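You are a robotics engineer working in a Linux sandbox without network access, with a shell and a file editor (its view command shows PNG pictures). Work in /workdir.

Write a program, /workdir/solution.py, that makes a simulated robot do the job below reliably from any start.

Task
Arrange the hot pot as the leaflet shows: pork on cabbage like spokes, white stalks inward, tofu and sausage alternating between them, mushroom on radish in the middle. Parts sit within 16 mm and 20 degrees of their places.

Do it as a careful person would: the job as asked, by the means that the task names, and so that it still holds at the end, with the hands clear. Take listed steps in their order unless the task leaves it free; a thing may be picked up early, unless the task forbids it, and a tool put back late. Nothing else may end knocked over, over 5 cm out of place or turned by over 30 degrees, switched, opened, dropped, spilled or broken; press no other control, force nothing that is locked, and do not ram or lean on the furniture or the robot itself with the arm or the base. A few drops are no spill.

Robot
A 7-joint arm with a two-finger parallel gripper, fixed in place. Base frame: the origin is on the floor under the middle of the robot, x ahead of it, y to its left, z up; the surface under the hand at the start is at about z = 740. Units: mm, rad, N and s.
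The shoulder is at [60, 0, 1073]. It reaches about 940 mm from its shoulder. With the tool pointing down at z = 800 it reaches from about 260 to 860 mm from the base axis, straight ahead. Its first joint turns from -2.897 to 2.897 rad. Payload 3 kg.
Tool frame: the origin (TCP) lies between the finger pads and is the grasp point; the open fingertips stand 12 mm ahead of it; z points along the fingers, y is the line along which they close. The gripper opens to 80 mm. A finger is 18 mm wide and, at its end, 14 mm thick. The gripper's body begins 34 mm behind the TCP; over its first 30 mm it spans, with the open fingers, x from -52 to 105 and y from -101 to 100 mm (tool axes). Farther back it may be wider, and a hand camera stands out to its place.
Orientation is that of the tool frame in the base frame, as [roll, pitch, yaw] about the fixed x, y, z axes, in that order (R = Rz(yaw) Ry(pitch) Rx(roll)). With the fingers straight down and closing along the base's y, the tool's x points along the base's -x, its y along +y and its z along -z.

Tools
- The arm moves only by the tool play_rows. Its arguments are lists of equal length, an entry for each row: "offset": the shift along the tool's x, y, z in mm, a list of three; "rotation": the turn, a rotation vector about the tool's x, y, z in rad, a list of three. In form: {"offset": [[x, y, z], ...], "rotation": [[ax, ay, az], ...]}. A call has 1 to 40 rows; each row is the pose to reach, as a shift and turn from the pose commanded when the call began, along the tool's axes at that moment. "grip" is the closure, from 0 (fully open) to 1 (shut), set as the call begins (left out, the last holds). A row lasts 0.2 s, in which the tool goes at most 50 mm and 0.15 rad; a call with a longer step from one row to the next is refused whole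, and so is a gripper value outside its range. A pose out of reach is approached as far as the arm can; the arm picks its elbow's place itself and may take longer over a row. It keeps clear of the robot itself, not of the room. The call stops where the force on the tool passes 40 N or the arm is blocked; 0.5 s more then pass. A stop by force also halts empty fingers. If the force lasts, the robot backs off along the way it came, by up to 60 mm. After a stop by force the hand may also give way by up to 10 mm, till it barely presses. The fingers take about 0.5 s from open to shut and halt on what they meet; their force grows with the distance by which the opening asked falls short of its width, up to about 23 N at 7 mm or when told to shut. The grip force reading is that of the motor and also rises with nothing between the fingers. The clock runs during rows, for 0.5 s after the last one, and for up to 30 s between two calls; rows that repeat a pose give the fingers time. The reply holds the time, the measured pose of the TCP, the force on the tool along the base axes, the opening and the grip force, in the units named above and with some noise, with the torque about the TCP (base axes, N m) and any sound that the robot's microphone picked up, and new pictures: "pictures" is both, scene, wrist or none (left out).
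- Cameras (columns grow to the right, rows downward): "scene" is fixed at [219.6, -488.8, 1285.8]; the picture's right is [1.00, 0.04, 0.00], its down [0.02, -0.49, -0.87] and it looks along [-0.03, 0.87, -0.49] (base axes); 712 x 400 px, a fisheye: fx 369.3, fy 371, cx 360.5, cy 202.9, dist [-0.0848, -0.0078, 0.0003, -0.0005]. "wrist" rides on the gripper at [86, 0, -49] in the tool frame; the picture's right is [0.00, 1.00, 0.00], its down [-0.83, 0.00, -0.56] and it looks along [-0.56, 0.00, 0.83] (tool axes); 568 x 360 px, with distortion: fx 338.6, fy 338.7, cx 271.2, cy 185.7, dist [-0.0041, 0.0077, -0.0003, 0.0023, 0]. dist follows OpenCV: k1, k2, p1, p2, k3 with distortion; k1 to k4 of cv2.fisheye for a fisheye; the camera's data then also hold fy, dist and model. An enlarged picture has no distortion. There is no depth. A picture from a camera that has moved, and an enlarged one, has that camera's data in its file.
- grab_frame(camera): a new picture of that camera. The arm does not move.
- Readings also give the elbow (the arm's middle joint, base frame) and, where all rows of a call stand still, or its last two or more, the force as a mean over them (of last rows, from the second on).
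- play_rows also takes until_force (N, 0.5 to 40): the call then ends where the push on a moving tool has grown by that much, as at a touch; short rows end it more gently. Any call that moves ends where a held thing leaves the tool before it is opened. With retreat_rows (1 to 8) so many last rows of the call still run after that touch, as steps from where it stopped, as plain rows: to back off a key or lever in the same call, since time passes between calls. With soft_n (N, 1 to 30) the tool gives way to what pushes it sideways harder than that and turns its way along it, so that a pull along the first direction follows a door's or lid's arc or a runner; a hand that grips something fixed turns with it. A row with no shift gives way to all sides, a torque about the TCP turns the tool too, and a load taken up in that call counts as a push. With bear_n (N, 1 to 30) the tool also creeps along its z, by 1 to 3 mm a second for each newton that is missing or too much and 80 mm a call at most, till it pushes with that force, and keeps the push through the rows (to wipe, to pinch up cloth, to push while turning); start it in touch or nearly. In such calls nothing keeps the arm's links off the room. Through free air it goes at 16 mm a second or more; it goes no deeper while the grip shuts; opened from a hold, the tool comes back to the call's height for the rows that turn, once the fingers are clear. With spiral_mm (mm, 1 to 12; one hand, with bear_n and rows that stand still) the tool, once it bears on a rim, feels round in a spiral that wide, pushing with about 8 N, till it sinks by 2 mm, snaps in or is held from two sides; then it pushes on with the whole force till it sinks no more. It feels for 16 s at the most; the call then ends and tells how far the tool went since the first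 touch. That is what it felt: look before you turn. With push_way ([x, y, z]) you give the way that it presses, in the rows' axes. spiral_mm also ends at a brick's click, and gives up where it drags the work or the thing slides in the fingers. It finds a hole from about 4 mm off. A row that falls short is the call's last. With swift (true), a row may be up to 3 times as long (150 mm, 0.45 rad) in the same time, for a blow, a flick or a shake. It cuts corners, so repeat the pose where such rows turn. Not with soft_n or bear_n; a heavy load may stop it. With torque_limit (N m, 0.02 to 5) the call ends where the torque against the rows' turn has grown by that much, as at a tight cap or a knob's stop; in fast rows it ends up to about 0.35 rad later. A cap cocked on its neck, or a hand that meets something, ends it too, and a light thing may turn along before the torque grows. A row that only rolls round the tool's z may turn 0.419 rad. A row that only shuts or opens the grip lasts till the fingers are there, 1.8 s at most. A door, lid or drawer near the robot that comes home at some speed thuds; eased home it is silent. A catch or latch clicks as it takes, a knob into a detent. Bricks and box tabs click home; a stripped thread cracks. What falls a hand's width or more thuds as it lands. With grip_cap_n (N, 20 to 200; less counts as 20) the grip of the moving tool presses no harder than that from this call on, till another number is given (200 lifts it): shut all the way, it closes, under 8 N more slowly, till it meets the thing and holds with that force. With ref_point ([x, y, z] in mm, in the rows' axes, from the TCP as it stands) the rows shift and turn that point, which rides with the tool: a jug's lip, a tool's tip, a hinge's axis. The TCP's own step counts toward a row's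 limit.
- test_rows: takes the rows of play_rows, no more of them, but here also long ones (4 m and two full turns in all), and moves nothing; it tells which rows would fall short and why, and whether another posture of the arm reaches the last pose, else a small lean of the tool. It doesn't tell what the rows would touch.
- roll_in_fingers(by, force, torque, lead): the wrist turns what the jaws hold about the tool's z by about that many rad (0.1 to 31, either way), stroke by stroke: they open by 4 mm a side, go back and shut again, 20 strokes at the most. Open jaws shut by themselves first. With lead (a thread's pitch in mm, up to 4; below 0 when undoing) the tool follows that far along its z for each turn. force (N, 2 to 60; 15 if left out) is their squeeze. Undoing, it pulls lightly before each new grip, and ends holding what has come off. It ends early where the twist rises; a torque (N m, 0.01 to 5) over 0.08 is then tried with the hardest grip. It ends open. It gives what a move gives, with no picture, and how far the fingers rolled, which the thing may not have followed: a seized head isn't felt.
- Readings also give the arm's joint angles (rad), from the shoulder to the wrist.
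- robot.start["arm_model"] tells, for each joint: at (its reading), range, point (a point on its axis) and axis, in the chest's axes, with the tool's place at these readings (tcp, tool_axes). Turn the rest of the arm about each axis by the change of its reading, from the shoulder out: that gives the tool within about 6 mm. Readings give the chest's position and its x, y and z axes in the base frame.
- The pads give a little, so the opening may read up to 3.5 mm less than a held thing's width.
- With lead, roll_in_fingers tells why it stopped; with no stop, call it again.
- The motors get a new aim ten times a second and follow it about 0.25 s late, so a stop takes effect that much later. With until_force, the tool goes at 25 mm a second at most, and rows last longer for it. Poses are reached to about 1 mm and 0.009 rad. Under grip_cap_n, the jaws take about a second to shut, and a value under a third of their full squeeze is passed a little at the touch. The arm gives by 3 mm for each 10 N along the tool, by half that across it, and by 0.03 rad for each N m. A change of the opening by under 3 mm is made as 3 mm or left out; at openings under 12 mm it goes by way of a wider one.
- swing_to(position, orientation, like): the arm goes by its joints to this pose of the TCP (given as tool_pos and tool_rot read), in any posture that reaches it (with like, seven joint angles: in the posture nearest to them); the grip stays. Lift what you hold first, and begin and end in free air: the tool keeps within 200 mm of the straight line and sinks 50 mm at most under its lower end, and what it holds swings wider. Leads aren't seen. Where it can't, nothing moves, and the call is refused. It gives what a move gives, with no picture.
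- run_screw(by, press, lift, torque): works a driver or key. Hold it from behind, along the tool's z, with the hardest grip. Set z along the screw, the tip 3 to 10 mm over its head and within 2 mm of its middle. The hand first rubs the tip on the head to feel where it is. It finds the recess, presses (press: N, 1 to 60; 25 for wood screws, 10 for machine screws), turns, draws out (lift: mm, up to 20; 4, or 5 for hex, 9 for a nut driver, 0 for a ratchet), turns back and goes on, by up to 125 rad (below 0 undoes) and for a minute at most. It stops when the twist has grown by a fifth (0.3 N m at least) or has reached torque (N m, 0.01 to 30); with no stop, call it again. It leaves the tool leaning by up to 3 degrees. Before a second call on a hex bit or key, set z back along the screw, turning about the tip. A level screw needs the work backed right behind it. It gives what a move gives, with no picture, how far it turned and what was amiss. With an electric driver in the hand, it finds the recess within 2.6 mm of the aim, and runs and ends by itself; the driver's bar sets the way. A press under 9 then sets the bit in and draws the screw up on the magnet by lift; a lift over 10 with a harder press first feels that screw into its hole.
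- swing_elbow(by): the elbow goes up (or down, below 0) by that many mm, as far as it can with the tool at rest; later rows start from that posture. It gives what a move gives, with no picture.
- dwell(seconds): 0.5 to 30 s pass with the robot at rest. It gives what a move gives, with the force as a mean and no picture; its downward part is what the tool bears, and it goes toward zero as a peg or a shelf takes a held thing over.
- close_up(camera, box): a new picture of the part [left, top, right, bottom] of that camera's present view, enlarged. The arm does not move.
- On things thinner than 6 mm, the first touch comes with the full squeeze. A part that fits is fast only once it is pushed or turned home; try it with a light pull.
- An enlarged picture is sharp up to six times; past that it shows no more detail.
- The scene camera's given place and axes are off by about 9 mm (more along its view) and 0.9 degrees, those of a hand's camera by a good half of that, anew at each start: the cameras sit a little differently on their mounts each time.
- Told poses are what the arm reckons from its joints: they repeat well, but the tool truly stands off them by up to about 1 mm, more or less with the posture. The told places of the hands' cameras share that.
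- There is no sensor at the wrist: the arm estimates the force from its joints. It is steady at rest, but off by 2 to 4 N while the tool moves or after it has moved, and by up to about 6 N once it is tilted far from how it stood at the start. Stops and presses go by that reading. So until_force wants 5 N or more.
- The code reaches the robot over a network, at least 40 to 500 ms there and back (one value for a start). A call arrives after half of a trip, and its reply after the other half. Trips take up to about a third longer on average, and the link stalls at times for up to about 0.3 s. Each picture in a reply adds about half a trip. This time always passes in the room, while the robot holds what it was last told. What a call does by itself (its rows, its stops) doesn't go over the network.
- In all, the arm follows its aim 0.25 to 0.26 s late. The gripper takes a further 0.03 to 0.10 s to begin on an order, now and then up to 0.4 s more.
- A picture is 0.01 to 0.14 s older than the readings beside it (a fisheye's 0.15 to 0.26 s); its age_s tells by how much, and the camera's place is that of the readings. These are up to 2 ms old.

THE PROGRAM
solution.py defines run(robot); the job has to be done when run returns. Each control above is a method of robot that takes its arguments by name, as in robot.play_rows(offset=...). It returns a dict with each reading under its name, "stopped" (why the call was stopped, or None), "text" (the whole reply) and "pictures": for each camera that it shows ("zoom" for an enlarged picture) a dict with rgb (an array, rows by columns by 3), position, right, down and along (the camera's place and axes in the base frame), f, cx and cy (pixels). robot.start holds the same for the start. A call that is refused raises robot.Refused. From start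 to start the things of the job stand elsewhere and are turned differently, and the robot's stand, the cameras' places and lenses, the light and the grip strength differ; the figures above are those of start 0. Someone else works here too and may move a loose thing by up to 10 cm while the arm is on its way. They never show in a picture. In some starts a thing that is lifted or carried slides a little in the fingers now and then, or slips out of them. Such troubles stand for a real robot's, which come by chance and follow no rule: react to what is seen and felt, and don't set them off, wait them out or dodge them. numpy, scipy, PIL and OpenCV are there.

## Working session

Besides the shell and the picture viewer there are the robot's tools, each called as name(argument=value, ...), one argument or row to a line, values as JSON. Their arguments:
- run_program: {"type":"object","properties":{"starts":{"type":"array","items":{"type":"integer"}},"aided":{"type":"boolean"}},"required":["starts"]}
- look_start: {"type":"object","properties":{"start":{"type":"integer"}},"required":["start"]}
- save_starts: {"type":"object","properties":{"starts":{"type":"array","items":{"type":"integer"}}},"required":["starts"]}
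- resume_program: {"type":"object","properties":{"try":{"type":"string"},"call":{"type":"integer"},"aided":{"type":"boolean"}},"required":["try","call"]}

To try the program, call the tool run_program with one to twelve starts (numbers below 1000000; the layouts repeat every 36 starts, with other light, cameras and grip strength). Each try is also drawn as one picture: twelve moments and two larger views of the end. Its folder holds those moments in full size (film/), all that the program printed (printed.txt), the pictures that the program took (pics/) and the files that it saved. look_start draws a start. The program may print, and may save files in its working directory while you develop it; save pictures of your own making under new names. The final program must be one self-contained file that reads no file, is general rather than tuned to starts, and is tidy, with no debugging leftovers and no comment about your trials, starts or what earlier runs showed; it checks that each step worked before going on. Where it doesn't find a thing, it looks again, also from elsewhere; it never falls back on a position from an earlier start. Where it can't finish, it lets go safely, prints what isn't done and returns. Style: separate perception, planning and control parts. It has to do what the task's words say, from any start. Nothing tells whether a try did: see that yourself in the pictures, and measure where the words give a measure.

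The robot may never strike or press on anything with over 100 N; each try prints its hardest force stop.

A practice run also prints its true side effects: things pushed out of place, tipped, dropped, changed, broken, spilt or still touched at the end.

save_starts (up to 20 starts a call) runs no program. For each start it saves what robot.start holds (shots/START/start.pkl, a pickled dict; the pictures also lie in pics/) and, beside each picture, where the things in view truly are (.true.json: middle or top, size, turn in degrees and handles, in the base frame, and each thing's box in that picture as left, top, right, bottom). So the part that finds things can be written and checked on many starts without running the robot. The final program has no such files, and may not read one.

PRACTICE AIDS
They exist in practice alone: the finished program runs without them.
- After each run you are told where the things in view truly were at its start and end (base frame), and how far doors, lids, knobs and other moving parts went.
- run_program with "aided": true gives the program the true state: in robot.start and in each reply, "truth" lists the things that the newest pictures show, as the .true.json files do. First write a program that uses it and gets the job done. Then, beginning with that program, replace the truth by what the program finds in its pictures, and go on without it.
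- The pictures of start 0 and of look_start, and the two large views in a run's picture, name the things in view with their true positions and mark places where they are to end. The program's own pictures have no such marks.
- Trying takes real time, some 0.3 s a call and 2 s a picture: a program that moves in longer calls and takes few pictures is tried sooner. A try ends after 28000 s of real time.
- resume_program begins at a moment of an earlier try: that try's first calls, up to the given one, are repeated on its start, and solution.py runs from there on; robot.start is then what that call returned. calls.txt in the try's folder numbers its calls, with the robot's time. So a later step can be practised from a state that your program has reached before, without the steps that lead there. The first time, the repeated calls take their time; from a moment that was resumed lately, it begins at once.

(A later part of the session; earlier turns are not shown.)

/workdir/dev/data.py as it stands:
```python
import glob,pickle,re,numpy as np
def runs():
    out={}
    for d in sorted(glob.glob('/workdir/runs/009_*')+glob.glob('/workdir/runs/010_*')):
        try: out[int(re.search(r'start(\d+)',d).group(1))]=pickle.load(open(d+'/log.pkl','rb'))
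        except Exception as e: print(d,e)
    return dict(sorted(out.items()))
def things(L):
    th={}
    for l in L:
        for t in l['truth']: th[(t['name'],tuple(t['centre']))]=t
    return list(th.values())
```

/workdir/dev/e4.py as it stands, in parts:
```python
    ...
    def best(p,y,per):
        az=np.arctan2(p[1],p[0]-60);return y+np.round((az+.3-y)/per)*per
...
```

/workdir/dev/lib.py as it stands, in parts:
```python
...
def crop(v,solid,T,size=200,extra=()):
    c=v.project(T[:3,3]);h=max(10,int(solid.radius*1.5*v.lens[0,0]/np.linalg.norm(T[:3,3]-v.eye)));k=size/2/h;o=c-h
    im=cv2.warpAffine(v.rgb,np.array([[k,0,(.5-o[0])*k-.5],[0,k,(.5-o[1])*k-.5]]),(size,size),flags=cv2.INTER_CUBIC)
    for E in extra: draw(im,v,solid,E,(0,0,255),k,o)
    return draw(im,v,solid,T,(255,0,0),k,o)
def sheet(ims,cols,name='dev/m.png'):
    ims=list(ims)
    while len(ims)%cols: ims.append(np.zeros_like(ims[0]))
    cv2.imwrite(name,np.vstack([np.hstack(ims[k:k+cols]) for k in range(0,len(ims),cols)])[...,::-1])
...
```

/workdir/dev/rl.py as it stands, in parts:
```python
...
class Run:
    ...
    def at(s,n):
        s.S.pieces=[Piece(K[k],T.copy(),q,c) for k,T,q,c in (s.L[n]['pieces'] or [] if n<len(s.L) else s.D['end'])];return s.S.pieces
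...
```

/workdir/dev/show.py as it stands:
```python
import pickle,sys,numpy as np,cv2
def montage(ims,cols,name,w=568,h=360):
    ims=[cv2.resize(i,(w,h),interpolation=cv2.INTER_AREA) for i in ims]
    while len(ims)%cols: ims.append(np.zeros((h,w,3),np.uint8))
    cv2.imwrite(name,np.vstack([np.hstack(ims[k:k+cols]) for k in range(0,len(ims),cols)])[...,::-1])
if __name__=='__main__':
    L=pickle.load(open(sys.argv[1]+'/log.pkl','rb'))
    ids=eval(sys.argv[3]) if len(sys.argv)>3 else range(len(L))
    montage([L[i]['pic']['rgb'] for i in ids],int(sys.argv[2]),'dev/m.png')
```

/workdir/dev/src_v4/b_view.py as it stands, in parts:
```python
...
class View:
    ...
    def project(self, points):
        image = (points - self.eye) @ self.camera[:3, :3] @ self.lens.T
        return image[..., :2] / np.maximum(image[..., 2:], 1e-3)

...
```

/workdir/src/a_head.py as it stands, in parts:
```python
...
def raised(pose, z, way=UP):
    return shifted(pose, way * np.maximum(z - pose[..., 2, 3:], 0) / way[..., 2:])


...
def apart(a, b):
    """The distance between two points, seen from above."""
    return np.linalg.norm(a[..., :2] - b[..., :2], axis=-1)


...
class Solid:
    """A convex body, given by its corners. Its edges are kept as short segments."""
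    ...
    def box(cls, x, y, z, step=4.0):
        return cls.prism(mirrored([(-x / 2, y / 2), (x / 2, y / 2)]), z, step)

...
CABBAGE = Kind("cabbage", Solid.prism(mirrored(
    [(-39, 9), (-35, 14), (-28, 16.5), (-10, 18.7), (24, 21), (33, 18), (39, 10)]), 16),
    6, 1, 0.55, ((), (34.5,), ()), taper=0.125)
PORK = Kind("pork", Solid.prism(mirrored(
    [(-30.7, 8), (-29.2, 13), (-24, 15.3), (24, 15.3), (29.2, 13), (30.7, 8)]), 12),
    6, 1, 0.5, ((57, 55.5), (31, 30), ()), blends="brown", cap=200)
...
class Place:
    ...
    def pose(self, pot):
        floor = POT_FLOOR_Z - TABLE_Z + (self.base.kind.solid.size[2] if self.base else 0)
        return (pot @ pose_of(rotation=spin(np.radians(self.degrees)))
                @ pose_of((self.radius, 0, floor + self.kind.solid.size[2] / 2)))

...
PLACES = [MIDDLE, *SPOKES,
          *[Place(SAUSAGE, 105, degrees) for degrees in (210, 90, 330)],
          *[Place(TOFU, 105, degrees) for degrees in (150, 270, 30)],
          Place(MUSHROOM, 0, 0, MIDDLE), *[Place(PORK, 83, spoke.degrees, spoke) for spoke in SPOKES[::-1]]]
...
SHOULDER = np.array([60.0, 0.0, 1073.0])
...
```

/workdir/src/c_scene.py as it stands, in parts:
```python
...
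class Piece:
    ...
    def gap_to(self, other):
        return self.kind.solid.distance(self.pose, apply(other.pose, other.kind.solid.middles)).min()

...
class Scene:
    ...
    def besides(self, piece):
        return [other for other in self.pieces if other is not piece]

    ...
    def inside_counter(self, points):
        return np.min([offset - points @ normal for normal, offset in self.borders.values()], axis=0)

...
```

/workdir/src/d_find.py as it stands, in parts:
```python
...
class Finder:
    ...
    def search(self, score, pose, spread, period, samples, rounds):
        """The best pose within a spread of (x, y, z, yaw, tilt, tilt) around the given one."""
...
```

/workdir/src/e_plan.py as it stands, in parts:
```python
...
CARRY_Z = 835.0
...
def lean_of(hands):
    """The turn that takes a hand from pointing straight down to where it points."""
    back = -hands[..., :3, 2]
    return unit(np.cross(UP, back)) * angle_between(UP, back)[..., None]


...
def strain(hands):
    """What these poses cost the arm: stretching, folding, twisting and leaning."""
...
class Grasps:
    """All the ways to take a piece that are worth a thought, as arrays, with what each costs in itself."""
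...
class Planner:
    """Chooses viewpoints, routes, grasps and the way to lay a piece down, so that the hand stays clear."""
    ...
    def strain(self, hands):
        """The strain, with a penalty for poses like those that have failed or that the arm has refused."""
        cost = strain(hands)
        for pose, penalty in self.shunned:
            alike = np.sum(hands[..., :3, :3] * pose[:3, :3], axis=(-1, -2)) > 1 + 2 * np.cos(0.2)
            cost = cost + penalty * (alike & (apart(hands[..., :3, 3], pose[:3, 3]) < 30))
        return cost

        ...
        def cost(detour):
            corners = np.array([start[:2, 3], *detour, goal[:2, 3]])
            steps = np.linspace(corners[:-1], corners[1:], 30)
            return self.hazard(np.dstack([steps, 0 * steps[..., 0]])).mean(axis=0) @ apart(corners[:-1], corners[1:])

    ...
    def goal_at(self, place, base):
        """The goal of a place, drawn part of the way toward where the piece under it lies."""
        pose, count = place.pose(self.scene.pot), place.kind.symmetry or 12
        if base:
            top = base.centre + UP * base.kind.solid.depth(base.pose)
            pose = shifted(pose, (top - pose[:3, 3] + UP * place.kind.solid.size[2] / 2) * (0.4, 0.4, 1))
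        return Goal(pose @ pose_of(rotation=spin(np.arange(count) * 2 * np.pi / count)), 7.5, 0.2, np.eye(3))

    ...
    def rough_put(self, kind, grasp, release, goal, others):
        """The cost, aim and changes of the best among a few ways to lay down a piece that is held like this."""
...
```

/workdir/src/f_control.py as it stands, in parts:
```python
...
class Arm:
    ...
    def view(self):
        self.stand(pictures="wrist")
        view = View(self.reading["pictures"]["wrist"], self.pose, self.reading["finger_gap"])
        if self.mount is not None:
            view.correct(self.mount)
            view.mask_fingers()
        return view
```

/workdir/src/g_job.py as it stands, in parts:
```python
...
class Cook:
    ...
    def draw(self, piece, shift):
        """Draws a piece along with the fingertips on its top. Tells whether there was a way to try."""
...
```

```bash
cd /workdir && cat src/f_control.py && cat dev/p1.py dev/pk.py dev/rl.py dev/wrap.py
```

```text
# ======================================================================================================
# Control
# ======================================================================================================

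LIGHT_PUSH = (2.3, 6.5)


class Setback(Exception):
    """A step did not work out."""


def pose_gap(pose, others):
    """By how many mm the hand at one pose is off other poses."""
    marks = [(0, 0, 0), (40, 0, 0), (0, 40, 0)]
    return np.linalg.norm(apply(pose, marks) - apply(others, marks), axis=-1).max(axis=-1)


class Arm:
    """Moves the hand, works the fingers and takes pictures, and checks each time what came of it."""

    def __init__(self, robot):
        self.robot, self.reading = robot, robot.start
        self.mount = None
        self.asked = 80.0
        self.way_out = UP

    @property
    def pose(self):
        return tool_pose(self.reading)

    @property
    def squeezes(self):
        return self.reading["gripper_force"] > 0.5

    @property
    def elbow_sags(self):
        return abs(self.reading["joint angles"][2]) > 0.9

    def call(self, control, **arguments):
        try:
            self.reading = control(**arguments)
        except self.robot.Refused as refusal:
            raise Setback(f"a move was refused ({refusal})") from None

    def rows(self, poses):
        steps = np.linalg.inv(self.pose) @ poses
        turns = [np.zeros(3)]
        for vector in Rotation.from_matrix(steps[:, :3, :3]).as_rotvec():
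            alike = vector + np.outer((0, -2 * np.pi, 2 * np.pi), unit(vector))
            turns.append(alike[np.linalg.norm(alike - turns[-1], axis=1).argmin()])
        return {"offset": steps[:, :3, 3].tolist(), "rotation": np.array(turns[1:]).tolist()}

    def can_follow(self, route):
        try:
            return "would fall short" not in self.robot.test_rows(**self.rows(trail([self.pose, *route], 130, 0.6)))
        except self.robot.Refused:
            return False

    def play(self, route, step, **options):
        """Plays a route until it ends or something stops it. Returns the poses that are left."""
        poses = trail([self.pose, *route], step, 0.13)
        for first in range(0, len(poses), 20):
            batch = poses[first:first + 20]
            self.call(self.robot.play_rows, **self.rows(batch), **options)
            misses = pose_gap(self.pose, batch)
            if self.reading["stopped"] or misses[-1] > 15:
                return list(poses[first + misses.argmin():])
        return []

    def follow(self, route, opening=None, step=40, slack=10, check=None, **options):
        """Goes along a route, setting the fingers on the way. Where a load stirs, it is checked before going on."""
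        goal = route[-1]
        if opening is not None and opening != self.asked:
            self.asked, options["grip"] = opening, 1 - opening / 80
        for _ in range(10):
            route = self.play(route, step, **options)
            if not route or "left the tool" not in (self.reading["stopped"] or ""):
                break
            if check:
                check()
        if pose_gap(self.pose, goal) > slack:
            raise Setback(f"the hand ended {pose_gap(self.pose, goal):.0f} mm short ({self.reading['stopped']})")

    def descend(self, pose, way_out, slack, check=None):
        """Comes down to a pose slowly, and stops at a touch."""
        self.way_out = way_out
        self.follow([shifted(pose, 22 * way_out)], step=5, slack=8, check=check, until_force=7)
        self.follow([pose], step=3, slack=slack, check=check, until_force=7)

    def drag(self, pose, shift):
        """Feels down to about a pose, and shifts the hand in short steps, bearing lightly. Returns how far it got."""
        self.descend(shifted(pose, 3 * UP), UP, slack=3)
        idle, gone = self.reading["ft_force"][2], 0.0
        while gone < 1 and self.pose[2, 3] > pose[2, 3] - 8:
            push = self.reading["ft_force"][2] - idle
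            if push < LIGHT_PUSH[0] or push > LIGHT_PUSH[1]:
                step = UP * (-0.8 if push < LIGHT_PUSH[0] else 0.8)
            else:
                step = 5 * unit(shift)
                gone += 5 / np.linalg.norm(shift)
            if self.play([shifted(self.pose, step)], 3, until_force=9) or self.pose[2, 3] > pose[2, 3] + 8:
                break
        return shift * gone

    def rise(self, check=None):
        """Goes back up the way the hand came down."""
        if self.pose[2, 3] < CARRY_Z - 10:
            self.follow([raised(self.pose, CARRY_Z, self.way_out)], step=15, check=check)

    def stand(self, **options):
        self.call(self.robot.play_rows, offset=[[0, 0, 0]], rotation=[[0, 0, 0]], **options)

    def set_fingers(self, opening, **options):
        self.asked = opening
        self.stand(grip=1 - opening / 80, **options)
        if self.reading["stopped"] or not (self.squeezes or abs(self.reading["finger_gap"] - opening) < 1):
            self.stand()

    def lift_elbow(self):
        """Moves near the base let the elbow sink to one side. Undoing that needs free air all round."""
        self.call(self.robot.swing_to, position=self.reading["tool_pos"], orientation=self.reading["tool_rot"],
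                  like=[float(azimuth(self.pose[:3, 3])), 0, 0, 2.1, 0, 1, 0])

    def view(self):
        self.stand(pictures="wrist")
        view = View(self.reading["pictures"]["wrist"], self.pose, self.reading["finger_gap"])
        if self.mount is not None:
            view.correct(self.mount)
            view.mask_fingers()
        return view
from lib import *
from multiprocessing import Pool
FO=pickle.load(open('dev/found.pkl','rb'));K={k.name:k for k in KINDS}
def scene(s,L,S):
    ps=[Piece(K[n],T,q) for n,T,q in FO[s] if q>K[n].least and S.inside_counter(T[:3,3])>3];S.pieces=ps
    for p in ps:
        c=[t for t in things(L) if KN.get(t['name'][:3]) is p.kind and np.linalg.norm(p.centre-t['centre'])<20]
        if c and c[0]['tilt']<3: p.pose=pose_of(c[0]['centre'],spin(np.radians(c[0]['yaw'])))
        elif c: p.pose[:3,3]=c[0]['centre']
    return ps
def job(s0):
  for s,L,V,P,S in load([s0]):
    ps=scene(s,L,S);PL=Planner(S);done=[];out=[];t0=time.time()
    for place in PLACES:
        c=[p for p in ps if p.kind is place.kind and p not in done]
        if not c: continue
        p=min(c,key=lambda p:apart(p.centre,S.pot[:3,3]));done.append(p)
        for stage in(0,1,0):
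            goal=PL.goal_aside(p) if stage else PL.goal_at(place,None);oth=[q for q in ps if q is not p];t1=time.time()
            m=next((m for m in itertools.islice(PL.moves(p,goal),12) if PL.finish(p.kind,m,goal,oth)),None)
            if m is None: out.append(f'  {place} stage{stage} NONE tilt {np.degrees(p.tilt):.0f} r {apart(p.centre,SHOULDER):.0f} {time.time()-t1:.1f}s');continue
            T=m.put@np.linalg.inv(m.grasp);d=np.degrees
            if VERB or stage or d(np.linalg.norm(lean_of(m.pick)))>25:
              out.append(f'  {place} st{stage} tilt {d(p.tilt):.0f} r {apart(p.centre,SHOULDER):.0f} | g {m.grasp[:3,3].round(0)} grip {m.grips[0]} op {m.opening:.0f} lean {d(np.linalg.norm(lean_of(m.pick))):.0f} room {PL.room(m.pick,hand_points(m.opening),oth):.1f} tw {twist_of(m.pick):.1f} | lean {d(np.linalg.norm(lean_of(m.put))):.0f} off {apart(T[:3,3],goal.poses[0][:3,3]):.1f} tilt {d(angle_between(T[:3,2],UP)):.0f} room {PL.room(m.put,hand_points(m.release),oth):.1f} tw {twist_of(m.put):.1f} {time.time()-t1:.1f}s')
            p.pose=pose_of([*T[:2,3],goal.poses[0][2,3]],spin(heading(T)))
            if not stage: break
        else: p.pose=place.pose(S.pot)
    return f'{s} n={len(ps)} {time.time()-t0:.0f}s\n'+'\n'.join(out)
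ST=eval(sys.argv[1]) if len(sys.argv)>1 else list(FO);VERB=len(ST)<3
if __name__=='__main__':
  with Pool(2) as pool:
    for o in pool.imap(job,ST): print(o,flush=True)
import glob,re,sys
# pork grips: all=1 lists each
for d in sorted(glob.glob('runs/'+sys.argv[1])):
    try: L=open(d+'/log.txt').read().split('\n')
    except: continue
    for i,l in enumerate(L):
        if ' move' in l and ' g [' in l:
            prev=[x for x in L[max(0,i-4):i] if re.search(r'\*[a-z]{3}\(',x)]
            if not prev or '*'+sys.argv[2] not in prev[-1]: continue
            seg=[]
            for x in L[i+1:i+24]:
                if ' look' in x: break
                m=re.search(r'fingers (\S+) -> (\S+) (\S+)N',x)
                if m and (not seg or float(m.group(1)) in (31,30,57,55.5) or seg==['!']): seg.append('%s>%s:%s'%m.groups())
                if 'left the tool' in x: seg.append('!')
                if 'IN HAND' in x: seg.append('H'+re.sub(' +',' ',x.split('IN HAND')[1]))
                if 'SETBACK' in x: seg.append('SB:'+x.split('SETBACK')[1].strip()[-16:])
            s=' '.join(seg)
            if len(sys.argv)>3 or 'SB' in s or '31.0>' in s or '55.5>' in s: print(d[9:],l.split()[0],re.search(r'\*[a-z]{3}\S* \S+ (\S+)',prev[-1]).group(1),re.sub(' +',' ',re.search(r'g (\[.*?\])',l).group(1)),re.search(r'lean (\S+)',l).group(1),s)
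from lib import *
K={k.name:k for k in KINDS}
class Run:
    def __init__(s,d):
        d=sorted(glob.glob('/workdir/runs/'+d))[-1];s.d=d;s.D=D=pickle.load(open(d+'/log.pkl','rb'));s.L=D['views']
        s.P=Palette.__new__(Palette);s.P.__dict__=D['palette'];s.S=Scene(D['scene']['pot'],{});s.S.__dict__.update(D['scene']);s.F=Finder(s.S,s.P)
    def view(s,n):
        l=s.L[n];v=View(dict(l['pic'],rgb=cv2.imdecode(l['jpg'],1)),l['tool'],l['gap']);v.correct(s.D['mount']);v.mask_fingers();return v
    def at(s,n):
        s.S.pieces=[Piece(K[k],T.copy(),q,c) for k,T,q,c in (s.L[n]['pieces'] or [] if n<len(s.L) else s.D['end'])];return s.S.pieces
    def drawn(s,n,m=None):
        v=s.view(n);im=v.rgb.copy()
        for p in s.at(n if m is None else m): draw(im,v,p.kind.solid,p.pose)
        cv2.putText(im,str(n),(5,20),0,.6,(0,0,255),2);return im


# ---- development logging
import pickle as _pk, sys as _sys, time as _time, traceback as _tb
_LOG = open('log.txt', 'w', buffering=1); _V = []; _ST = {}
def _l(*a): print('%6.1f' % _ST['cook'].arm.reading['time_s'] if 'cook' in _ST else '', *a, file=_LOG)
np.set_printoptions(suppress=True, precision=1, linewidth=200)
def _p(p): return '%s(%.0f,%.0f,%.0f y%.0f t%.0f q%.2f)' % (p.kind.name[:3], *p.centre, np.degrees(heading(p.pose)), np.degrees(p.tilt), p.quality)
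def _hook(cls, name, after, before=None):
    f = getattr(cls, name)
    def g(self, *a, **k):
        b = before(self, *a, **k) if before else None
        try: r = f(self, *a, **k)
        except Setback as e:
            if not getattr(e, 'told', 0): e.told = 1; _l('SETBACK', name, e)
            raise
        except Exception as e:
            if not getattr(e, 'told', 0): e.told = 1; _l('ERROR', _tb.format_exc())
            raise
        after(self, r, b, *a, **k); return r
    setattr(cls, name, g)
def _snap():
    S = _ST['cook'].scene
    return None if S is None else [(p.kind.name, p.pose.copy(), p.quality, p.seen_closely) for p in S.pieces]
class _Spy:
    def __init__(s, r): s._r = r
    def __getattr__(s, n):
        f = getattr(s._r, n)
        if n in ('start', 'Refused'): return f
        def g(**k):
            _ST['calls'] = _ST.get('calls', 0) + 1
            r = f(**k); _ST['reply'] = r
            if n == 'test_rows' and 'would fall short' in r: _l('  test_rows no:', str(r['would fall short'])[:200])
            if n in ('play_rows', 'swing_to') and r['stopped']: _l('  STOPPED', r['stopped'], r['ft_force'])
            if n in ('play_rows', 'swing_to') and 'sound' in r['text']: _l('  SOUND', [x for x in r['text'].split('\n') if 'sound' in x])
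            if n == 'swing_to': _l('  elbow', r['joint angles'])
            return r
        return g
def _view(self, v, b):
    r = _ST['reply']; v.n = len(_V)
    _V.append(dict(pic={k: x for k, x in r['pictures']['wrist'].items() if k != 'rgb'}, jpg=cv2.imencode('.png', r['pictures']['wrist']['rgb'])[1], tool=v.tool, gap=v.gap, truth=r.get('truth'), pieces=_snap(), by=_sys._getframe(2).f_code.co_name, call=_ST['calls'], move=_ST.get('move')))
_hook(Arm, 'view', _view)
_hook(Arm, 'set_fingers', lambda s, r, b, w, **k: _l('  fingers %.1f -> %.1f %.1fN' % (w, s.reading['finger_gap'], s.reading['gripper_force'])))
_hook(Arm, 'descend', lambda s, r, b, p, *a, **k: _l('  down', (s.pose - p)[:3, 3], 'F', s.reading['ft_force'], 'grip', s.reading['finger_gap'], s.reading['gripper_force'], 'q3 %.1f' % s.reading['joint angles'][2]))
_hook(Arm, 'follow', lambda *a, **k: None)
def _upd(s, r, b, views, around, reach, wanted=None):
    out = []
    for p in s.scene.pieces:
        if p not in b: out.append('+' + _p(p))
        elif p is wanted or np.linalg.norm(p.centre - b[p][:3, 3]) > 3 or angle_between(p.pose[:3, 2], b[p][:3, 2]) > .2: out.append(('*' if p is wanted else '~') + _p(p) + 'd%.0f' % np.linalg.norm(p.centre - b[p][:3, 3]))
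    out += ['-' + _p(p) for p in b if p not in s.scene.pieces]
    _l('  look', [v.n for v in views], *out)
_hook(Finder, 'update', _upd, lambda s, *a, **k: {p: p.pose.copy() for p in s.scene.pieces})
_hook(Finder, 'refine', lambda s, r, b, p, vs: np.linalg.norm(r) > 2 and _l('  refine', vs[-1].n, r))
_hook(Finder, 'in_hand', lambda s, r, b, k, v, g: r is g or _l('  IN HAND', v.n, None if r is None else (np.linalg.inv(r) - np.linalg.inv(g))[:3, 3], _ST['cook'].arm.reading['gripper_force']))
_hook(Cook, 'survey', lambda s, r, b: _l('bearings', s.arm.mount[:3], s.arm.mount[3:] * 57.3, s.scene.pot[:2, 3], round(np.degrees(heading(s.scene.pot)), 1), *map(_p, s.scene.pieces)))
_hook(Cook, 'fill', lambda *a: None, lambda s, place: _l('FILL', place, 'try', s.tries[place], 'call', _ST['calls'], 'cpu %.0f' % _time.process_time()))
_hook(Cook, 'search', lambda *a: None, lambda s: _l('SEARCH', [k.name for k in KINDS if s.scene.lacking(k)]))
def _ch(s, r, b, p, goal):
    if r is None: return _l('  no move', _p(p), 'play', goal.play, goal.tilt)
    m = r[0]; _ST['move'] = (p.kind.name, m.grasp.copy(), m.put.copy()); T = m.put @ np.linalg.inv(m.grasp)
    _l('  move' + ' ASIDE' * (goal.play == 10), 'g', m.grasp[:3, 3], 'op %.0f lean %.0f/%.0f tw %.1f/%.1f' % (m.opening, np.degrees(np.linalg.norm(lean_of(m.pick))), np.degrees(np.linalg.norm(lean_of(m.put))), twist_of(m.pick), twist_of(m.put)), 'to', T[:3, 3], 'r %.0f' % apart(m.pick[:3, 3], SHOULDER))
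_hook(Cook, 'choose', _ch)
for _n in ('take', 'bring', 'look', 'watch_pot', 'watch_pieces', 'check_load', 'step'): _hook(Cook, _n, lambda *a, **k: None)
_init = Cook.__init__
def _i(s, robot): _init(s, robot); _ST['cook'] = s
Cook.__init__ = _i
_run = run
def run(robot):
    try: _run(_Spy(robot))
    except Exception: _tb.print_exc(); _l(_tb.format_exc())
    c = _ST['cook']; S = c.scene
    if S is not None:
        _l('END cpu %.0f' % _time.process_time(), *map(_p, S.pieces))
        _pk.dump(dict(views=_V, mount=c.arm.mount, palette=c.finder.palette.__dict__, scene={k: x for k, x in S.__dict__.items() if k not in ('pieces', 'doubted')}, end=_snap()), open('log.pkl', 'wb'))
    else: _pk.dump(dict(views=_V), open('log.pkl', 'wb'))
_hook(Cook, 'bring_back', lambda *a: None, lambda *a: _l('  BRING BACK'))
_hook(Cook, 'take_away', lambda *a: None, lambda s, p, *a: _l('  CLEAR', _p(p)))
def _pr(s, r, b, p, sh): _l('  drag', sh, r, (s.pose - p)[:3, 3], 'F', s.reading['ft_force'])
_hook(Arm, 'drag', _pr)
_hook(Cook, 'draw', lambda s, r, b, p, sh: _l('  DRAW', r, b, sh), lambda s, p, sh: _p(p))
_hook(Cook, 'loosen', lambda *a: None, lambda s, p: _l('  LOOSEN', _p(p), p.times_stuck))
```

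```bash
cd /workdir && python3 dev/pk.py "034_*" por; cat dev/lib.py; cat dev/lg.sh
```

```text
start51 776.4 t3 [0. 0. 9.] 3/1 ! 57.0>57.0:0.0 ! 55.5>54.6:2.5
start51 872.7 t24 [18.6 0. 10.7] 23/12 31.0>30.7:1.2
start51 916.1 t19 [-17.4 0. 10.7] 7/14 31.0>29.4:1.8 H 123 None 2.2
start51 968.4 t25 [19.8 0.2 8.6] 20/37 ! 31.0>31.0:1.4 H 131 [ 1.9 0.6 -5. ] 0.0 H 132 [-0.5 0.9 -4.6] 0.1 SB:r in the fingers
start51 1021.6 t0 [19.2 0. 11.4] 30/26 31.0>31.0:1.4 H 138 None 0.0 SB: has slipped out
start54 1186.9 t23 [-18.6 0. 10.7] 9/14 31.0>31.0:0.6 H 136 [-4.8 -0.5 11.8] 0.0 H 137 None 0.0 SB: has slipped out
start72 1213.4 t0 [-18. 0. 9.] 0/0 31.0>31.2:1.0 SB:as the tool got)
start73 1075.2 t24 [-18.6 0. 10.7] 9/13 31.0>31.2:1.4 H 130 None 0.0 SB: has slipped out
start74 885.9 t0 [-18. 0. 9.] 0/0 31.0>31.2:0.5 ! 30.0>28.6:3.0
start74 983.5 t22 [-18. 0. 9.] 22/0 31.0>31.1:0.3 30.0>24.4:15.7 H 127 [-3.2 0.4 -9.6] 0.1 H 128 None 0.0 SB: has slipped out
start76 973.7 t0 [-18. 0. 9.] 0/0 31.0>31.5:0.0 30.0>28.3:1.7
start76 1022.4 t0 [0. 0. 9.] 0/1 ! 57.0>56.3:1.6 H 126 None 0.0 SB: has slipped out
start76 1104.5 t0 [0. 0. 9.] 0/0 ! 57.0>57.7:0.0 ! 55.5>56.0:1.4
start80 1467.8 t21 [-0. -0.6 10.7] 8/14 57.0>57.5:0.8 H 164 [ 2.7 0.7 -7.3] 1.5 SB:r in the fingers
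start81 1166.5 t15 [ 9.6 0. 10.7] 13/10 31.0>31.2:0.8 ! H 141 None 0.4 SB: has slipped out
start81 1213.1 t18 [ 9.6 -0. 10.7] 17/11 31.0>25.5:14.3 H 147 None 0.0 SB: has slipped out
start81 1253.9 t18 [18. 0. 9.] 18/3 31.0>30.6:0.6 H 153 None 0.2 SB: has slipped out
start81 1299.8 t14 [ 9.6 0. 10.7] 15/11 31.0>30.9:0.4 30.0>30.0:1.2 ! H 159 [-2.2 -0.1 8.8] 0.4 H 160 [-2.6 0.1 4.1] 0.8
start81 1360.9 t0 [ 9.6 0. 10.7] 15/10 31.0>30.9:0.8
start82 850.3 t0 [-18. 0. 9.] 0/0 31.0>29.1:1.4
start82 995.4 t0 [-18. 0. 9.] 0/3 31.0>31.4:0.0 30.0>30.2:0.1 SB:losed on no pork
start82 1128.4 t0 [-18. 0. 9.] 0/0 31.0>31.0:0.2 30.0>30.1:0.1 SB:losed on no pork
start83 936.3 t20 [-17.4 0. 10.7] 7/14 31.0>30.0:2.7
import glob,sys,pickle,time,os
sys.path.insert(0,'/workdir/dev')
for f in sorted(glob.glob('/workdir/src/*.py')): exec(compile(open(f).read(),f,'exec'),globals())
from data import runs,things
from show import montage
np.set_printoptions(suppress=True,precision=2,linewidth=200)
def draw(im,v,solid,T,col=(255,0,0),k=1,off=(0,0)):
    eye=np.linalg.inv(T)[:3]@np.r_[v.eye,1];f=solid.planes@np.r_[eye,1]>0;a,b=f[solid.sides.T]
    for m,s in zip(solid.middles[(a!=b)|(a&solid.sharp)],solid.spans[(a!=b)|(a&solid.sharp)]):
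        q=(v.project(apply(T,[m-s/2,m+s/2]))-off+.5)*k-.5
        if abs(q).max()<5000: cv2.line(im,tuple((q[0]*16).astype(int)),tuple((q[1]*16).astype(int)),col,1,cv2.LINE_AA,4)
    return im
def crop(v,solid,T,size=200,extra=()):
    c=v.project(T[:3,3]);h=max(10,int(solid.radius*1.5*v.lens[0,0]/np.linalg.norm(T[:3,3]-v.eye)));k=size/2/h;o=c-h
    im=cv2.warpAffine(v.rgb,np.array([[k,0,(.5-o[0])*k-.5],[0,k,(.5-o[1])*k-.5]]),(size,size),flags=cv2.INTER_CUBIC)
    for E in extra: draw(im,v,solid,E,(0,0,255),k,o)
    return draw(im,v,solid,T,(255,0,0),k,o)
def sheet(ims,cols,name='dev/m.png'):
    ims=list(ims)
    while len(ims)%cols: ims.append(np.zeros_like(ims[0]))
    cv2.imwrite(name,np.vstack([np.hstack(ims[k:k+cols]) for k in range(0,len(ims),cols)])[...,::-1])
KN={'cab':CABBAGE,'por':PORK,'tof':TOFU,'blo':SAUSAGE,'rad':RADISH,'mus':MUSHROOM}
def load(starts=None):
    SC=pickle.load(open('/workdir/dev/scenes.pkl','rb'))
    for s,L in runs().items():
        if starts and s not in starts: continue
        m,pd,sd=SC[s];P=Palette.__new__(Palette);P.__dict__=pd;S=Scene(sd['pot'],{});S.__dict__.update(sd)
        V=[View(l['pic'],tool_pose(l),80) for l in L[:-1]]
        for v in V: v.correct(m);v.mask_fingers()
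        yield s,L,V,P,S
#!/bin/bash
# lg.sh run from to : compact log
awk -v a=${2:-0} -v b=${3:-99999} '$1+0>=a && $1+0<=b' /workdir/runs/$1/log.txt | grep -v "fingers \|  down\|elbow" | sed 's/ play 7.5 0.2//; s/degrees //; s/ call .*//; s/; the commanded.*//; s/  */ /g' | awk '/no move/{n++; next} {if(n) printf "   nomove x%d\n", n; n=0; print}' | cut -c1-${W:-150}
```

```bash
cd /workdir && cat src/c_scene.py
```

```text
ON_SIDE = turn([np.pi / 2, 0, 0])


@dataclass(eq=False)
class Piece:
    kind: Kind
    pose: np.ndarray
    quality: float = 0.0
    seen_closely: bool = False
    setbacks: int = 0
    alarms: int = 0
    times_aside: int = 0
    times_drawn: int = 0
    times_stuck: int = 0
    failed_at: tuple = ()  # poses of the hand that did not work out with this piece

    @property
    def centre(self):
        return self.pose[:3, 3]

    @property
    def tilt(self):
        return angle_between(self.pose[:3, 2], UP)

    @property
    def lie(self):
        """The turn that takes the piece from upright to the face that it lies on."""
        sides = ON_SIDE @ spin(np.arange(20) * np.pi / 10)[::5 if self.kind.symmetry else 1]
        return sides[(sides[:, 2] @ self.pose[2, :3]).argmax()] if self.tilt > 1 else np.eye(3)

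    @property
    def on_edge(self):
        """Whether it stands on a narrow side, and is of a kind that can't be carried like that."""
        return self.tilt > 1 and not self.kind.grips[2]

    def gap_to(self, other):
        return self.kind.solid.distance(self.pose, apply(other.pose, other.kind.solid.middles)).min()

    def moved(self, shift):
        return replace(self, pose=shifted(self.pose, shift))


class Scene:
    """Where everything is. The pot's frame stands on the counter: x along the handles, y away from the robot."""

    def __init__(self, pot, borders):
        self.pot, self.counter, self.borders = pot, pot, borders
        self.boards, self.leaflet, self.pieces = [], None, []
        self.doubted = []
        self.lost_at = pot[:3, 3]

    def move_pot(self, pot):
        """Takes a new pose of the pot. If it has moved, so has what lies in it."""
        if apart(pot[:3, 3], self.pot[:3, 3]) > 4 or angle_between(pot[:3, 0], self.pot[:3, 0]) > 0.05:
            for piece in filter(self.in_pot, self.pieces):
                piece.pose = pot @ np.linalg.inv(self.pot) @ piece.pose
        self.pot = pot

    def in_pot(self, piece):
        return apart(piece.centre, self.pot[:3, 3]) < POT_RADIUS

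    def besides(self, piece):
        return [other for other in self.pieces if other is not piece]

    def lacking(self, kind):
        """How many pieces of a kind are still to be found. A faint one that can't be taken may not be a real one."""
        real = [piece for piece in self.pieces if piece.setbacks < 5 or piece.quality > kind.least + 0.25]
        return max(kind.count - sum(piece.kind is kind for piece in real), 0)

    @property
    def incomplete(self):
        return any(map(self.lacking, KINDS))

    def forget(self, piece):
        self.pieces.remove(piece)
        self.lost_at = piece.centre

    def doubt(self, piece):
        piece.seen_closely = False
        self.doubted.append(piece)

    def lying_on(self, piece):
        above = apply(piece.pose, piece.kind.solid.top) + 5 * UP
        return [other for other in self.besides(piece) if other.centre[2] > piece.centre[2] + 5
                and other.kind.solid.distance(other.pose, above).min() < 0]

    def fixtures(self):
        return [(HANDLE, self.pot), (HANDLE, self.pot @ pose_of(rotation=spin(np.pi))), (LEAFLET, self.leaflet),
                *[(BOARD, board) for board in self.boards]]

    def handles(self):
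        return apply(self.pot, [(165, 0, 0), (-165, 0, 0)])

    def pot_panels(self):
        """The pot's wall as flat panels, each with two corners at the rim between two at the foot."""
        foot = apply(self.pot, layers((circle(POT_FLOOR_RADIUS + 2, 36), 0)))
        rim = apply(self.pot, layers((circle(POT_RADIUS, 36), POT_RIM_Z - TABLE_Z)))
        return np.stack([foot, rim, np.roll(rim, 1, axis=0), np.roll(foot, 1, axis=0)], axis=1)

    def inside_counter(self, points):
        return np.min([offset - points @ normal for normal, offset in self.borders.values()], axis=0)

    def pot_distance(self, points):
        radius, z = np.linalg.norm(points[..., :2] - self.pot[:2, 3], axis=-1), points[..., 2]
        foot = np.array([POT_FLOOR_RADIUS + 2, POT_FLOOR_Z - 2])
        wall = np.array([POT_RADIUS - 1.5, POT_RIM_Z - 2]) - foot
        share = np.clip(((radius - foot[0]) * wall[0] + (z - foot[1]) * wall[1]) / (wall @ wall), 0, 1)
        to_wall = np.hypot(radius - foot[0] - share * wall[0], z - foot[1] - share * wall[1]) - 2
        return np.minimum(to_wall, np.maximum(z - POT_FLOOR_Z, radius - foot[0]))

    def distance(self, points, pieces=(), horizon=30):
        """How far each point is from the nearest thing, if that is within the horizon; negative inside it."""
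        flat = points.reshape(-1, 3)
        low, high = flat.min(axis=0) - horizon, flat.max(axis=0) + horizon
        normal, offset = self.borders["wall"]
        nearest = np.minimum(self.pot_distance(points), points[..., 2] - TABLE_Z)
        nearest = np.minimum(np.minimum(nearest, offset - points @ normal), horizon)
        for solid, pose in self.fixtures() + [(piece.kind.solid, piece.pose) for piece in pieces]:
            corners = apply(pose, solid.corners)
            first, last = corners.min(axis=0), corners.max(axis=0)
            if (first < high).all() and (last > low).all():
                near = ((points > first - horizon) & (points < last + horizon)).all(axis=-1)
                nearest[near] = np.minimum(nearest[near], solid.distance(pose, points[near]))
        return nearest

    def floor_under(self, point, pieces):
        """The height of whatever lies under a point."""
        column = np.array([(*point[:2], z) for z in np.arange(TABLE_Z, TABLE_Z + 45)])
        return column[self.distance(column, pieces) <= 0.1, 2].max()

    def lowered(self, piece, pose):
        """The pose that a piece comes to when it is let go in another."""
        rest = self.floor_under(pose[:3, 3], self.besides(piece)) + piece.kind.solid.depth(pose)
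        return shifted(pose, UP * min(rest + 1 - pose[2, 3], 0))

    def unrest(self, solid, poses, pieces):
        """By how many mm each pose sinks into other things, and by how many it lacks support on some side."""
        points = apply(poses, solid.middles)
        gaps = self.distance(points, pieces, horizon=10)
        outward = (points[..., :2] - poses[:, None, :2, 3]) @ circle(1, 8).T
        support = np.where(outward > -2, gaps[..., None], 10).min(axis=1).max(axis=1)
        return np.maximum(-gaps.min(axis=1), 0), np.maximum(support, 0)


def plan_grid(frame, x_range, y_range, z, grain):
    x, y = np.meshgrid(np.arange(*x_range, grain), np.arange(*y_range, grain))
    return np.dstack([np.dstack([x, y]) @ frame[:2, :2].T + frame[:2, 3], np.full(x.shape, float(z))])


def merged(views, images, points, masks=None):
    """The mean of the views' images at these points, steep near views counting most, and the weight of it."""
    total = weight = 0
    for view, image, mask in zip(views, images, masks or [view.valid for view in views]):
        ray = view.eye - points
        share = view.sample(np.float32(mask), points) * (ray[..., 2] * 400 / (ray ** 2).sum(axis=-1)) ** 4
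        total, weight = total + share * view.sample(np.float32(image), points), weight + share
    return np.float32(total / (weight + 1e-9)), weight


def spot_pot(view):
    """The middle of the pot, as a dark disc on the bright counter, or None."""
    points = plan_grid(pose_of(view.eye), (-700, 700), (-700, 700), POT_RIM_Z, 4)
    grey = view.rgb.mean(axis=2)
    seen = view.sample(np.float32(view.valid), points)
    bright = view.sample(np.float32(ramp(grey / np.percentile(grey, 90), 0.45, 0.7)), points) * seen
    radius = np.hypot(*np.mgrid[-45:46, -45:46]) * 4
    means, shares = [], []
    for low, high in ((POT_RADIUS + 4, POT_RADIUS + 22), (POT_RADIUS - 22, POT_RADIUS - 4)):
        ring = np.float32((low < radius) & (radius < high))
        shares.append(cv2.filter2D(seen, -1, ring / ring.sum()))
        means.append(cv2.filter2D(bright, -1, ring / ring.sum()) / (shares[-1] + 1e-3))
    score = (means[0] - means[1]) * ramp(np.minimum(*shares), 0.2, 0.6)
    return points.reshape(-1, 3)[score.argmax(), :2] if score.max() > 0.5 else None


def rim_pixels(view, centre, width):
    """The pixels where the dark pot ends, sought within this width of the expected rim."""
    radii = POT_RADIUS + np.arange(-width - 4, width + 4.1, 0.25)
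    flat = centre + circle(1, 180)[:, None] * radii[:, None]
    points = np.dstack([flat, np.full(flat.shape[:2], POT_RIM_Z)])
    rise = ndimage.gaussian_filter1d(view.sample(view.rgb.astype(np.float32).mean(axis=2), points), 4, order=1)
    rows, peak = np.arange(len(rise)), rise[:, 16:-16].argmax(axis=1) + 16
    seen = (view.sample(view.valid, points) > 0).all(axis=1)
    good = seen & (rise[rows, peak] > 2) & (peak > 16) & (peak < len(radii) - 17)
    return view.project(points[rows, peak][good])


def rim_misses(view, pixels, centre):
    return np.linalg.norm(view.onto_plane(pixels, POT_RIM_Z) - centre, axis=1) - POT_RADIUS


def finger_marks(views):
    """The innermost column and the top row of each open fingertip in the picture."""
    still = np.percentile([view.rgb.mean(axis=2) for view in views], 80, axis=0)
    top, half = len(still) * 2 // 3, still.shape[1] * 2
    still = cv2.resize(still[top:], None, fx=4, fy=4)
    labels = ndimage.label(still < 0.55 * np.percentile(still, 2) + 0.45 * np.median(still))[0]
    marks = []
    for side, part in ((-1, labels[:, :half]), (1, labels[:, half:])):
        rows, columns = np.nonzero(labels == np.bincount(part.ravel(), minlength=2)[1:].argmax() + 1)
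        middle = columns[rows <= rows.min() + 6].mean()
        marks += [side * (side * columns).min() - side / 2, rows[abs(columns - middle) < 10].min(initial=rows.max()) - 0.5]
    return (np.array(marks) + 0.5) / 4 - 0.5 + [0, top, 0, top]


def robust_steps(misses, values, guess, spread, scale, rounds=5):
    """Gauss-Newton steps on misses(values) -> (outlier-prone, trusted), with a prior around the guess."""
    for _ in range(rounds):
        loose, firm = misses(values)
        now = np.concatenate([loose, firm])
        slopes = np.column_stack([(np.concatenate(misses(values + step)) - now) / step.sum()
                                  for step in np.diag(np.minimum(spread, 10) / 100)])
        weights = np.concatenate([1 / 16 / (1 + (loose / scale) ** 2), np.ones(len(firm))])
        values = values - np.linalg.solve(slopes.T @ (slopes * weights[:, None]) + np.diag(spread ** -2.0),
                                          slopes.T @ (weights * now) + (values - guess) / spread ** 2)
    return values


def calibrate(views, others, centre):
    """How the camera truly sits on the hand, from the fingertips and from the pot's rim seen from all round.

    Returns that correction and the pot's middle, or None if the views do not agree."""
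    marks = finger_marks(views + others)
    points = apply(views[0].tool, np.vstack([FINGER_MARKS * (1, -1, 1), FINGER_MARKS]))

    def misses(x):
        for view in views:
            view.correct(x)
        return (np.concatenate([rim_misses(view, pixels, x[6:]) for view, pixels in zip(views, rims)]),
                views[0].project(points)[[0, 1, 2, 3], [0, 1, 0, 1]] - marks)

    values = guess = np.concatenate([np.zeros(6), centre])
    for width, scale in ((18, 4), (7, 1), (4, 0.5), (3, 0.4)):
        for view in views:
            view.correct(values)
        rims = [rim_pixels(view, values[6:], width) for view in views]
        values = robust_steps(misses, values, guess, np.array([6, 6, 8, 0.009, 0.009, 0.009, 1e3, 1e3]), scale)
    rim, fingers = misses(values)
    if (abs(rim) < 1).sum() < 70 * len(views) or abs(fingers).max() > 3:
        return None
    return values[:6], values[6:]


def pot_pose(views, palette, centre):
    """The pot's frame, from its golden handles."""
    line = np.vstack([np.linspace(a, b, 8) for a, b in zip(HANDLE_LINE, HANDLE_LINE[1:])])
    line = np.vstack([line * (x, y, 1) for x in (1, -1) for y in (1, -1)])
    yaws = np.arctan2(centre[1], centre[0]) + np.radians(np.arange(-180, 0, 0.5))
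    points = apply(pose_of([*centre, 0], spin(yaws)), line)
    score = 0
    for view in views:
        red, blue = palette.features(view.rgb.astype(np.float32))
        gold = np.float32(ramp(-blue, 0.25, 0.7) * ramp(red, -0.5, -0.2) * view.valid)
        score = score + view.sample(blur(gold, 1.5), points).mean(axis=1)
    return pose_of([*centre, TABLE_Z], spin(yaws[ndimage.gaussian_filter1d(score, 3, mode="wrap").argmax()]))


def find_border(views, pot, angle, offsets, span):
    """The straight line where the counter's wood ends, in the given direction from the pot."""
    woods = [likeness(v, "wood") * 0.5 + ramp(v.rgb[..., 1] / np.percentile(v.rgb[..., 1], 90), 0.3, 0.7) * 0.5
             for v in views]
    best = (-np.inf, None)
    for skew in np.radians(np.arange(-9, 10)):
        frame = pot @ pose_of(rotation=spin(angle + skew))
        wood, weight = merged(views, woods, plan_grid(frame, offsets, span, TABLE_Z, 3))
        seen = np.minimum(weight[:, :-3], weight[:, 3:]) > 0.01
        drop = ((wood[:, :-3] - wood[:, 3:]) * seen).mean(axis=0)
        offset = offsets[0] + 3 * drop.argmax() + 4.5
        best = max(best, (drop.max(), (frame[:3, 0], frame[:3, 0] @ frame[:3, 3] + offset)), key=lambda b: b[0])
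    return best[1]


def fit_upright(solid, views, chances, guess, spread, rng):
    """The pose of a large thing that stands on the counter."""
    patches = [Patch(view, chance, view.valid, guess[:3, 3], solid.radius + 90, 2.0)
               for view, chance in zip(views, chances)]

    def poses(x):
        return guess @ pose_of(x * (1, 1, 0), spin(x[..., 2]))

    def score(x):
        return sum(patch.match(solid, poses(x))[0] for patch in patches)

    starts = rng.uniform(-1, 1, (400, 3)) * spread
    return poses(evolve(score, starts[np.argsort(-score(starts))[:30]], 25, rng)[0])


def facing_views(views, point, count):
    return sorted(views, key=lambda view: angle_between(point - view.eye, view.camera[:3, 2]))[:count]


def find_borders(views, pot):
    return {"wall": find_border(views, pot, 0, (500, 760), (-200, 300)),
            "front": find_border(views, pot, -np.pi / 2, (165, 360), (-500, 500)),
            "end": find_border(views, pot, np.pi, (500, 760), (-300, 200))}


def find_board(views, scene, colour, rng):
    points = plan_grid(scene.counter, (-700, 700), (-300, 300), TABLE_Z + BOARD.size[2], 4)
    chances = [likeness(view, colour) + (colour == "brown") * likeness(view, "sausage") for view in views]
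    image = merged(views, chances, points)[0] * (scene.inside_counter(points) > 0)
    middle = points.reshape(-1, 3)[cv2.blur(image, tuple((BOARD.size[:2] / 4).astype(int))).argmax()]
    near = [views.index(view) for view in facing_views(views, middle, 3)]
    guess = pose_of(middle - UP * BOARD.size[2] / 2, scene.counter[:3, :3])
    return fit_upright(BOARD, [views[k] for k in near], [chances[k] for k in near], guess, (20, 20, 0.25), rng)


def find_leaflet(views, scene, rng):
    guess = scene.counter @ pose_of((0, 315, 0))
    near = facing_views(views, guess[:3, 3], 5)
    return fit_upright(LEAFLET, near, [1 - likeness(view, "wood") for view in near], guess, (80, 60, 0.3), rng)
```

```bash
cd /workdir && cat > dev/pl.py <<'EOF'
# replay the pork choices of runs offline: best lengthwise vs crosswise
from rl import *
import re
from multiprocessing import Pool
def cases(pat):
    for d in sorted(glob.glob('runs/'+pat)):
        L=open(d+'/log.txt').read().split('\n');place=None
        for i,l in enumerate(L):
            m=re.search(r'FILL (\w+) at (\d+)',l)
            if m: place=(m.group(1),int(m.group(2)))
            elif 'FILL' in l: place=None
            if ' move' in l and ' g [' in l and place and place[0]=='pork':
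                prev=[x for x in L[max(0,i-6):i] if re.search(r'\*por\(',x)]
                if not prev: continue
                n=int(re.search(r'look \[\d+, (\d+)\]',prev[-1]).group(1))
                c=[float(x) for x in re.search(r'\*por\((\S+?),(\S+?),(\S+?) ',prev[-1]).groups()]
                g=[float(x) for x in re.search(r'g \[(.*?)\]',l).group(1).split()]
                yield d[5:],float(l.split()[0]),n+1,place[1],c,g,'ASIDE' in l
_R={}
def setup(c):
    d,t,n,deg,cen,g,aside=c
    if d not in _R: _R.clear();_R[d]=Run(d)
    R=_R[d];ps=R.at(n);S=R.S
    p=min([q for q in ps if q.kind is PORK],key=lambda q:np.linalg.norm(q.centre-cen))
    place=[x for x in PLACES if x.kind is PORK and x.degrees==deg][0]
    base=min([q for q in ps if q.kind is CABBAGE],key=lambda q:np.linalg.norm(q.centre-place.base.pose(S.pot)[:3,3]))
    PL=Planner(S);return R,S,PL,p,place,PL.goal_at(place,base)
def job(c):
    R,S,PL,p,place,goal=setup(c);oth=S.besides(p);d=np.degrees
    G=Grasps(p,goal.lie);out=f'{c[0][9:]} {c[1]:.0f} @{c[3]} t{d(p.tilt):.0f} r{apart(p.centre,SHOULDER):.0f} g{c[5][0]:.0f}'
    picks=p.pose@G.hands;hov=raised(picks,CARRY_Z,G.way)
    for ax in(0,1):
        k=np.nonzero((G.axis==ax)&(G.cost<1e3))[0];st=strain(picks[k])+strain(hov[k]);ex,op=PL.picks(p,G,k,oth)
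        tot=G.cost[k]+st+ex;o=np.argsort(tot)[:40];best=None;puts={}
        for j in o:
            if not np.isfinite(tot[j]): break
            f=G.family[k[j]]
            if f not in puts: puts[f]=PL.rough_put(PORK,G.hands[k[j]],G.width[k[j]]+5,goal,oth)[0]
            if best is None or tot[j]+puts[f]<best[0]: best=(tot[j]+puts[f],G.cost[k[j]],st[j],ex[j],puts[f],d(np.linalg.norm(lean_of(picks[k[j]]))))
        out+=' | '+('none' if best is None else '%.0f= g%.0f st%.0f pick%.0f put%.0f lean%.0f'%best)
    return out
if __name__=='__main__':
    C=[c for c in cases(sys.argv[1]) if abs(c[5][0])>5 or len(sys.argv)>2]
    with Pool(2) as pool:
        for o in pool.imap(job,C): print(o,flush=True)
EOF
export OMP_NUM_THREADS=1 OPENBLAS_NUM_THREADS=1; time python3 dev/pl.py "034_*"
```

```text
51 873 @60 t24 r481 g19 | 2034= g2 st1 pick0 put2031 lean12 | 21= g14 st2 pick1 put4 lean23
51 916 @300 t19 r653 g-17 | 13= g9 st1 pick1 put3 lean12 | 17= g12 st0 pick1 put4 lean7
51 968 @0 t25 r851 g20 | none | 45= g19 st15 pick0 put10 lean20
51 1022 @0 t0 r846 g19 | 54= g6 st7 pick0 put41 lean30 | 34= g16 st12 pick0 put5 lean30
54 1187 @0 t23 r578 g-19 | none | 16= g14 st0 pick0 put1 lean9
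72 1213 @0 t0 r674 g-18 | 28= g2 st0 pick0 put26 lean0 | 13= g12 st0 pick0 put0 lean0
73 1075 @0 t24 r658 g-19 | none | 16= g14 st0 pick0 put1 lean9
74 886 @180 t0 r575 g-18 | none | 14= g12 st0 pick0 put1 lean0
74 984 @240 t22 r441 g-18 | 19= g9 st1 pick6 put3 lean14 | 16= g12 st2 pick0 put2 lean22
76 974 @180 t0 r562 g-18 | 15= g2 st0 pick0 put12 lean0 | 14= g12 st0 pick0 put2 lean0
81 1166 @0 t15 r618 g10 | 2036= g2 st0 pick1 put2032 lean10 | 17= g12 st1 pick0 put4 lean13
81 1213 @0 t18 r603 g10 | 2035= g2 st0 pick0 put2032 lean9 | 17= g12 st1 pick0 put4 lean17
81 1254 @0 t18 r605 g18 | 2035= g2 st0 pick0 put2032 lean9 | 17= g12 st1 pick0 put4 lean17
81 1300 @0 t14 r586 g10 | 2035= g2 st1 pick1 put2031 lean14 | 17= g12 st1 pick0 put4 lean15
81 1361 @0 t0 r501 g10 | none | 21= g10 st1 pick4 put6 lean15
82 850 @180 t0 r524 g-18 | 22= g7 st1 pick13 put1 lean15 | 15= g12 st0 pick0 put2 lean0
82 995 @60 t0 r524 g-18 | 34= g4 st1 pick0 put29 lean15 | 14= g12 st0 pick0 put2 lean0
82 1128 @0 t0 r523 g-18 | 26= g2 st0 pick0 put23 lean0 | 14= g12 st0 pick0 put2 lean0
83 936 @240 t20 r456 g-17 | 17= g9 st4 pick1 put3 lean13 | 16= g14 st0 pick1 put1 lean7
real	0m24.288s
user	0m40.681s
sys	0m2.654s
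```

```bash
cd /workdir && cat > dev/pl2.py <<'EOF'
from pl import *
C=[c for c in cases("034_*") if (c[0][9:],round(c[1])) in [('51',968),('54',1187),('73',1075),('74',886),('81',1361),('82',850),('51',916),('74',984),('83',936)]]
ims=[]
for c in C:
    R,S,PL,p,place,goal=setup(c);oth=S.besides(p);d=np.degrees
    print(c[0],c[1],'pitch %.0f roll %.0f'%(d(np.arcsin(p.pose[2,0])),d(np.arcsin(p.pose[2,1]))),p.centre,[ (o.kind.name[:3],round(p.gap_to(o))) for o in oth if p.gap_to(o)<40], 'wall %.0f'%S.inside_counter(p.centre))
    v=R.view(c[2]-1);ims.append(crop(v,Solid.box(90,90,12),p.pose,300)*0+0)
    cc=v.project(p.centre);h=90;k=300/2/h;o=cc-h
    im=cv2.warpAffine(v.rgb,np.array([[k,0,(.5-o[0])*k-.5],[0,k,(.5-o[1])*k-.5]]),(300,300),flags=cv2.INTER_CUBIC)
    draw(im,v,p.kind.solid,p.pose,(255,0,0),k,o);cv2.putText(im,'%s %.0f'%(c[0][9:],c[1]),(5,20),0,.6,(0,0,255),2);ims[-1]=im
sheet(ims,3)
EOF
export OMP_NUM_THREADS=1 OPENBLAS_NUM_THREADS=1; python3 dev/pl2.py
```

```text
034_start51 916.1 pitch 18 roll 6 [710.03 -63.73 755.75] [] wall 57
034_start51 968.4 pitch 25 roll 1 [899.23 138.21 757.77] [] wall 152
034_start54 1186.9 pitch -23 roll -4 [634.28 -61.37 757.55] [] wall 111
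034_start73 1075.2 pitch -23 roll -4 [717.55   8.04 757.52] [] wall 139
034_start74 885.9 pitch 0 roll 0 [575.35 255.01 758.  ] [] wall 192
034_start74 983.5 pitch 22 roll -0 [478.03 139.97 757.22] [] wall 42
034_start81 1360.9 pitch 0 roll 0 [525.97 184.6  768.  ] [('cab', 0), ('cab', 38), ('por', 40), ('tof', 20), ('sau', 13)] wall 203
034_start82 850.3 pitch 0 roll 0 [572.67 108.39 758.  ] [] wall 188
034_start83 936.3 pitch 20 roll 5 [502.27 109.83 756.66] [('por', 35)] wall 33
```

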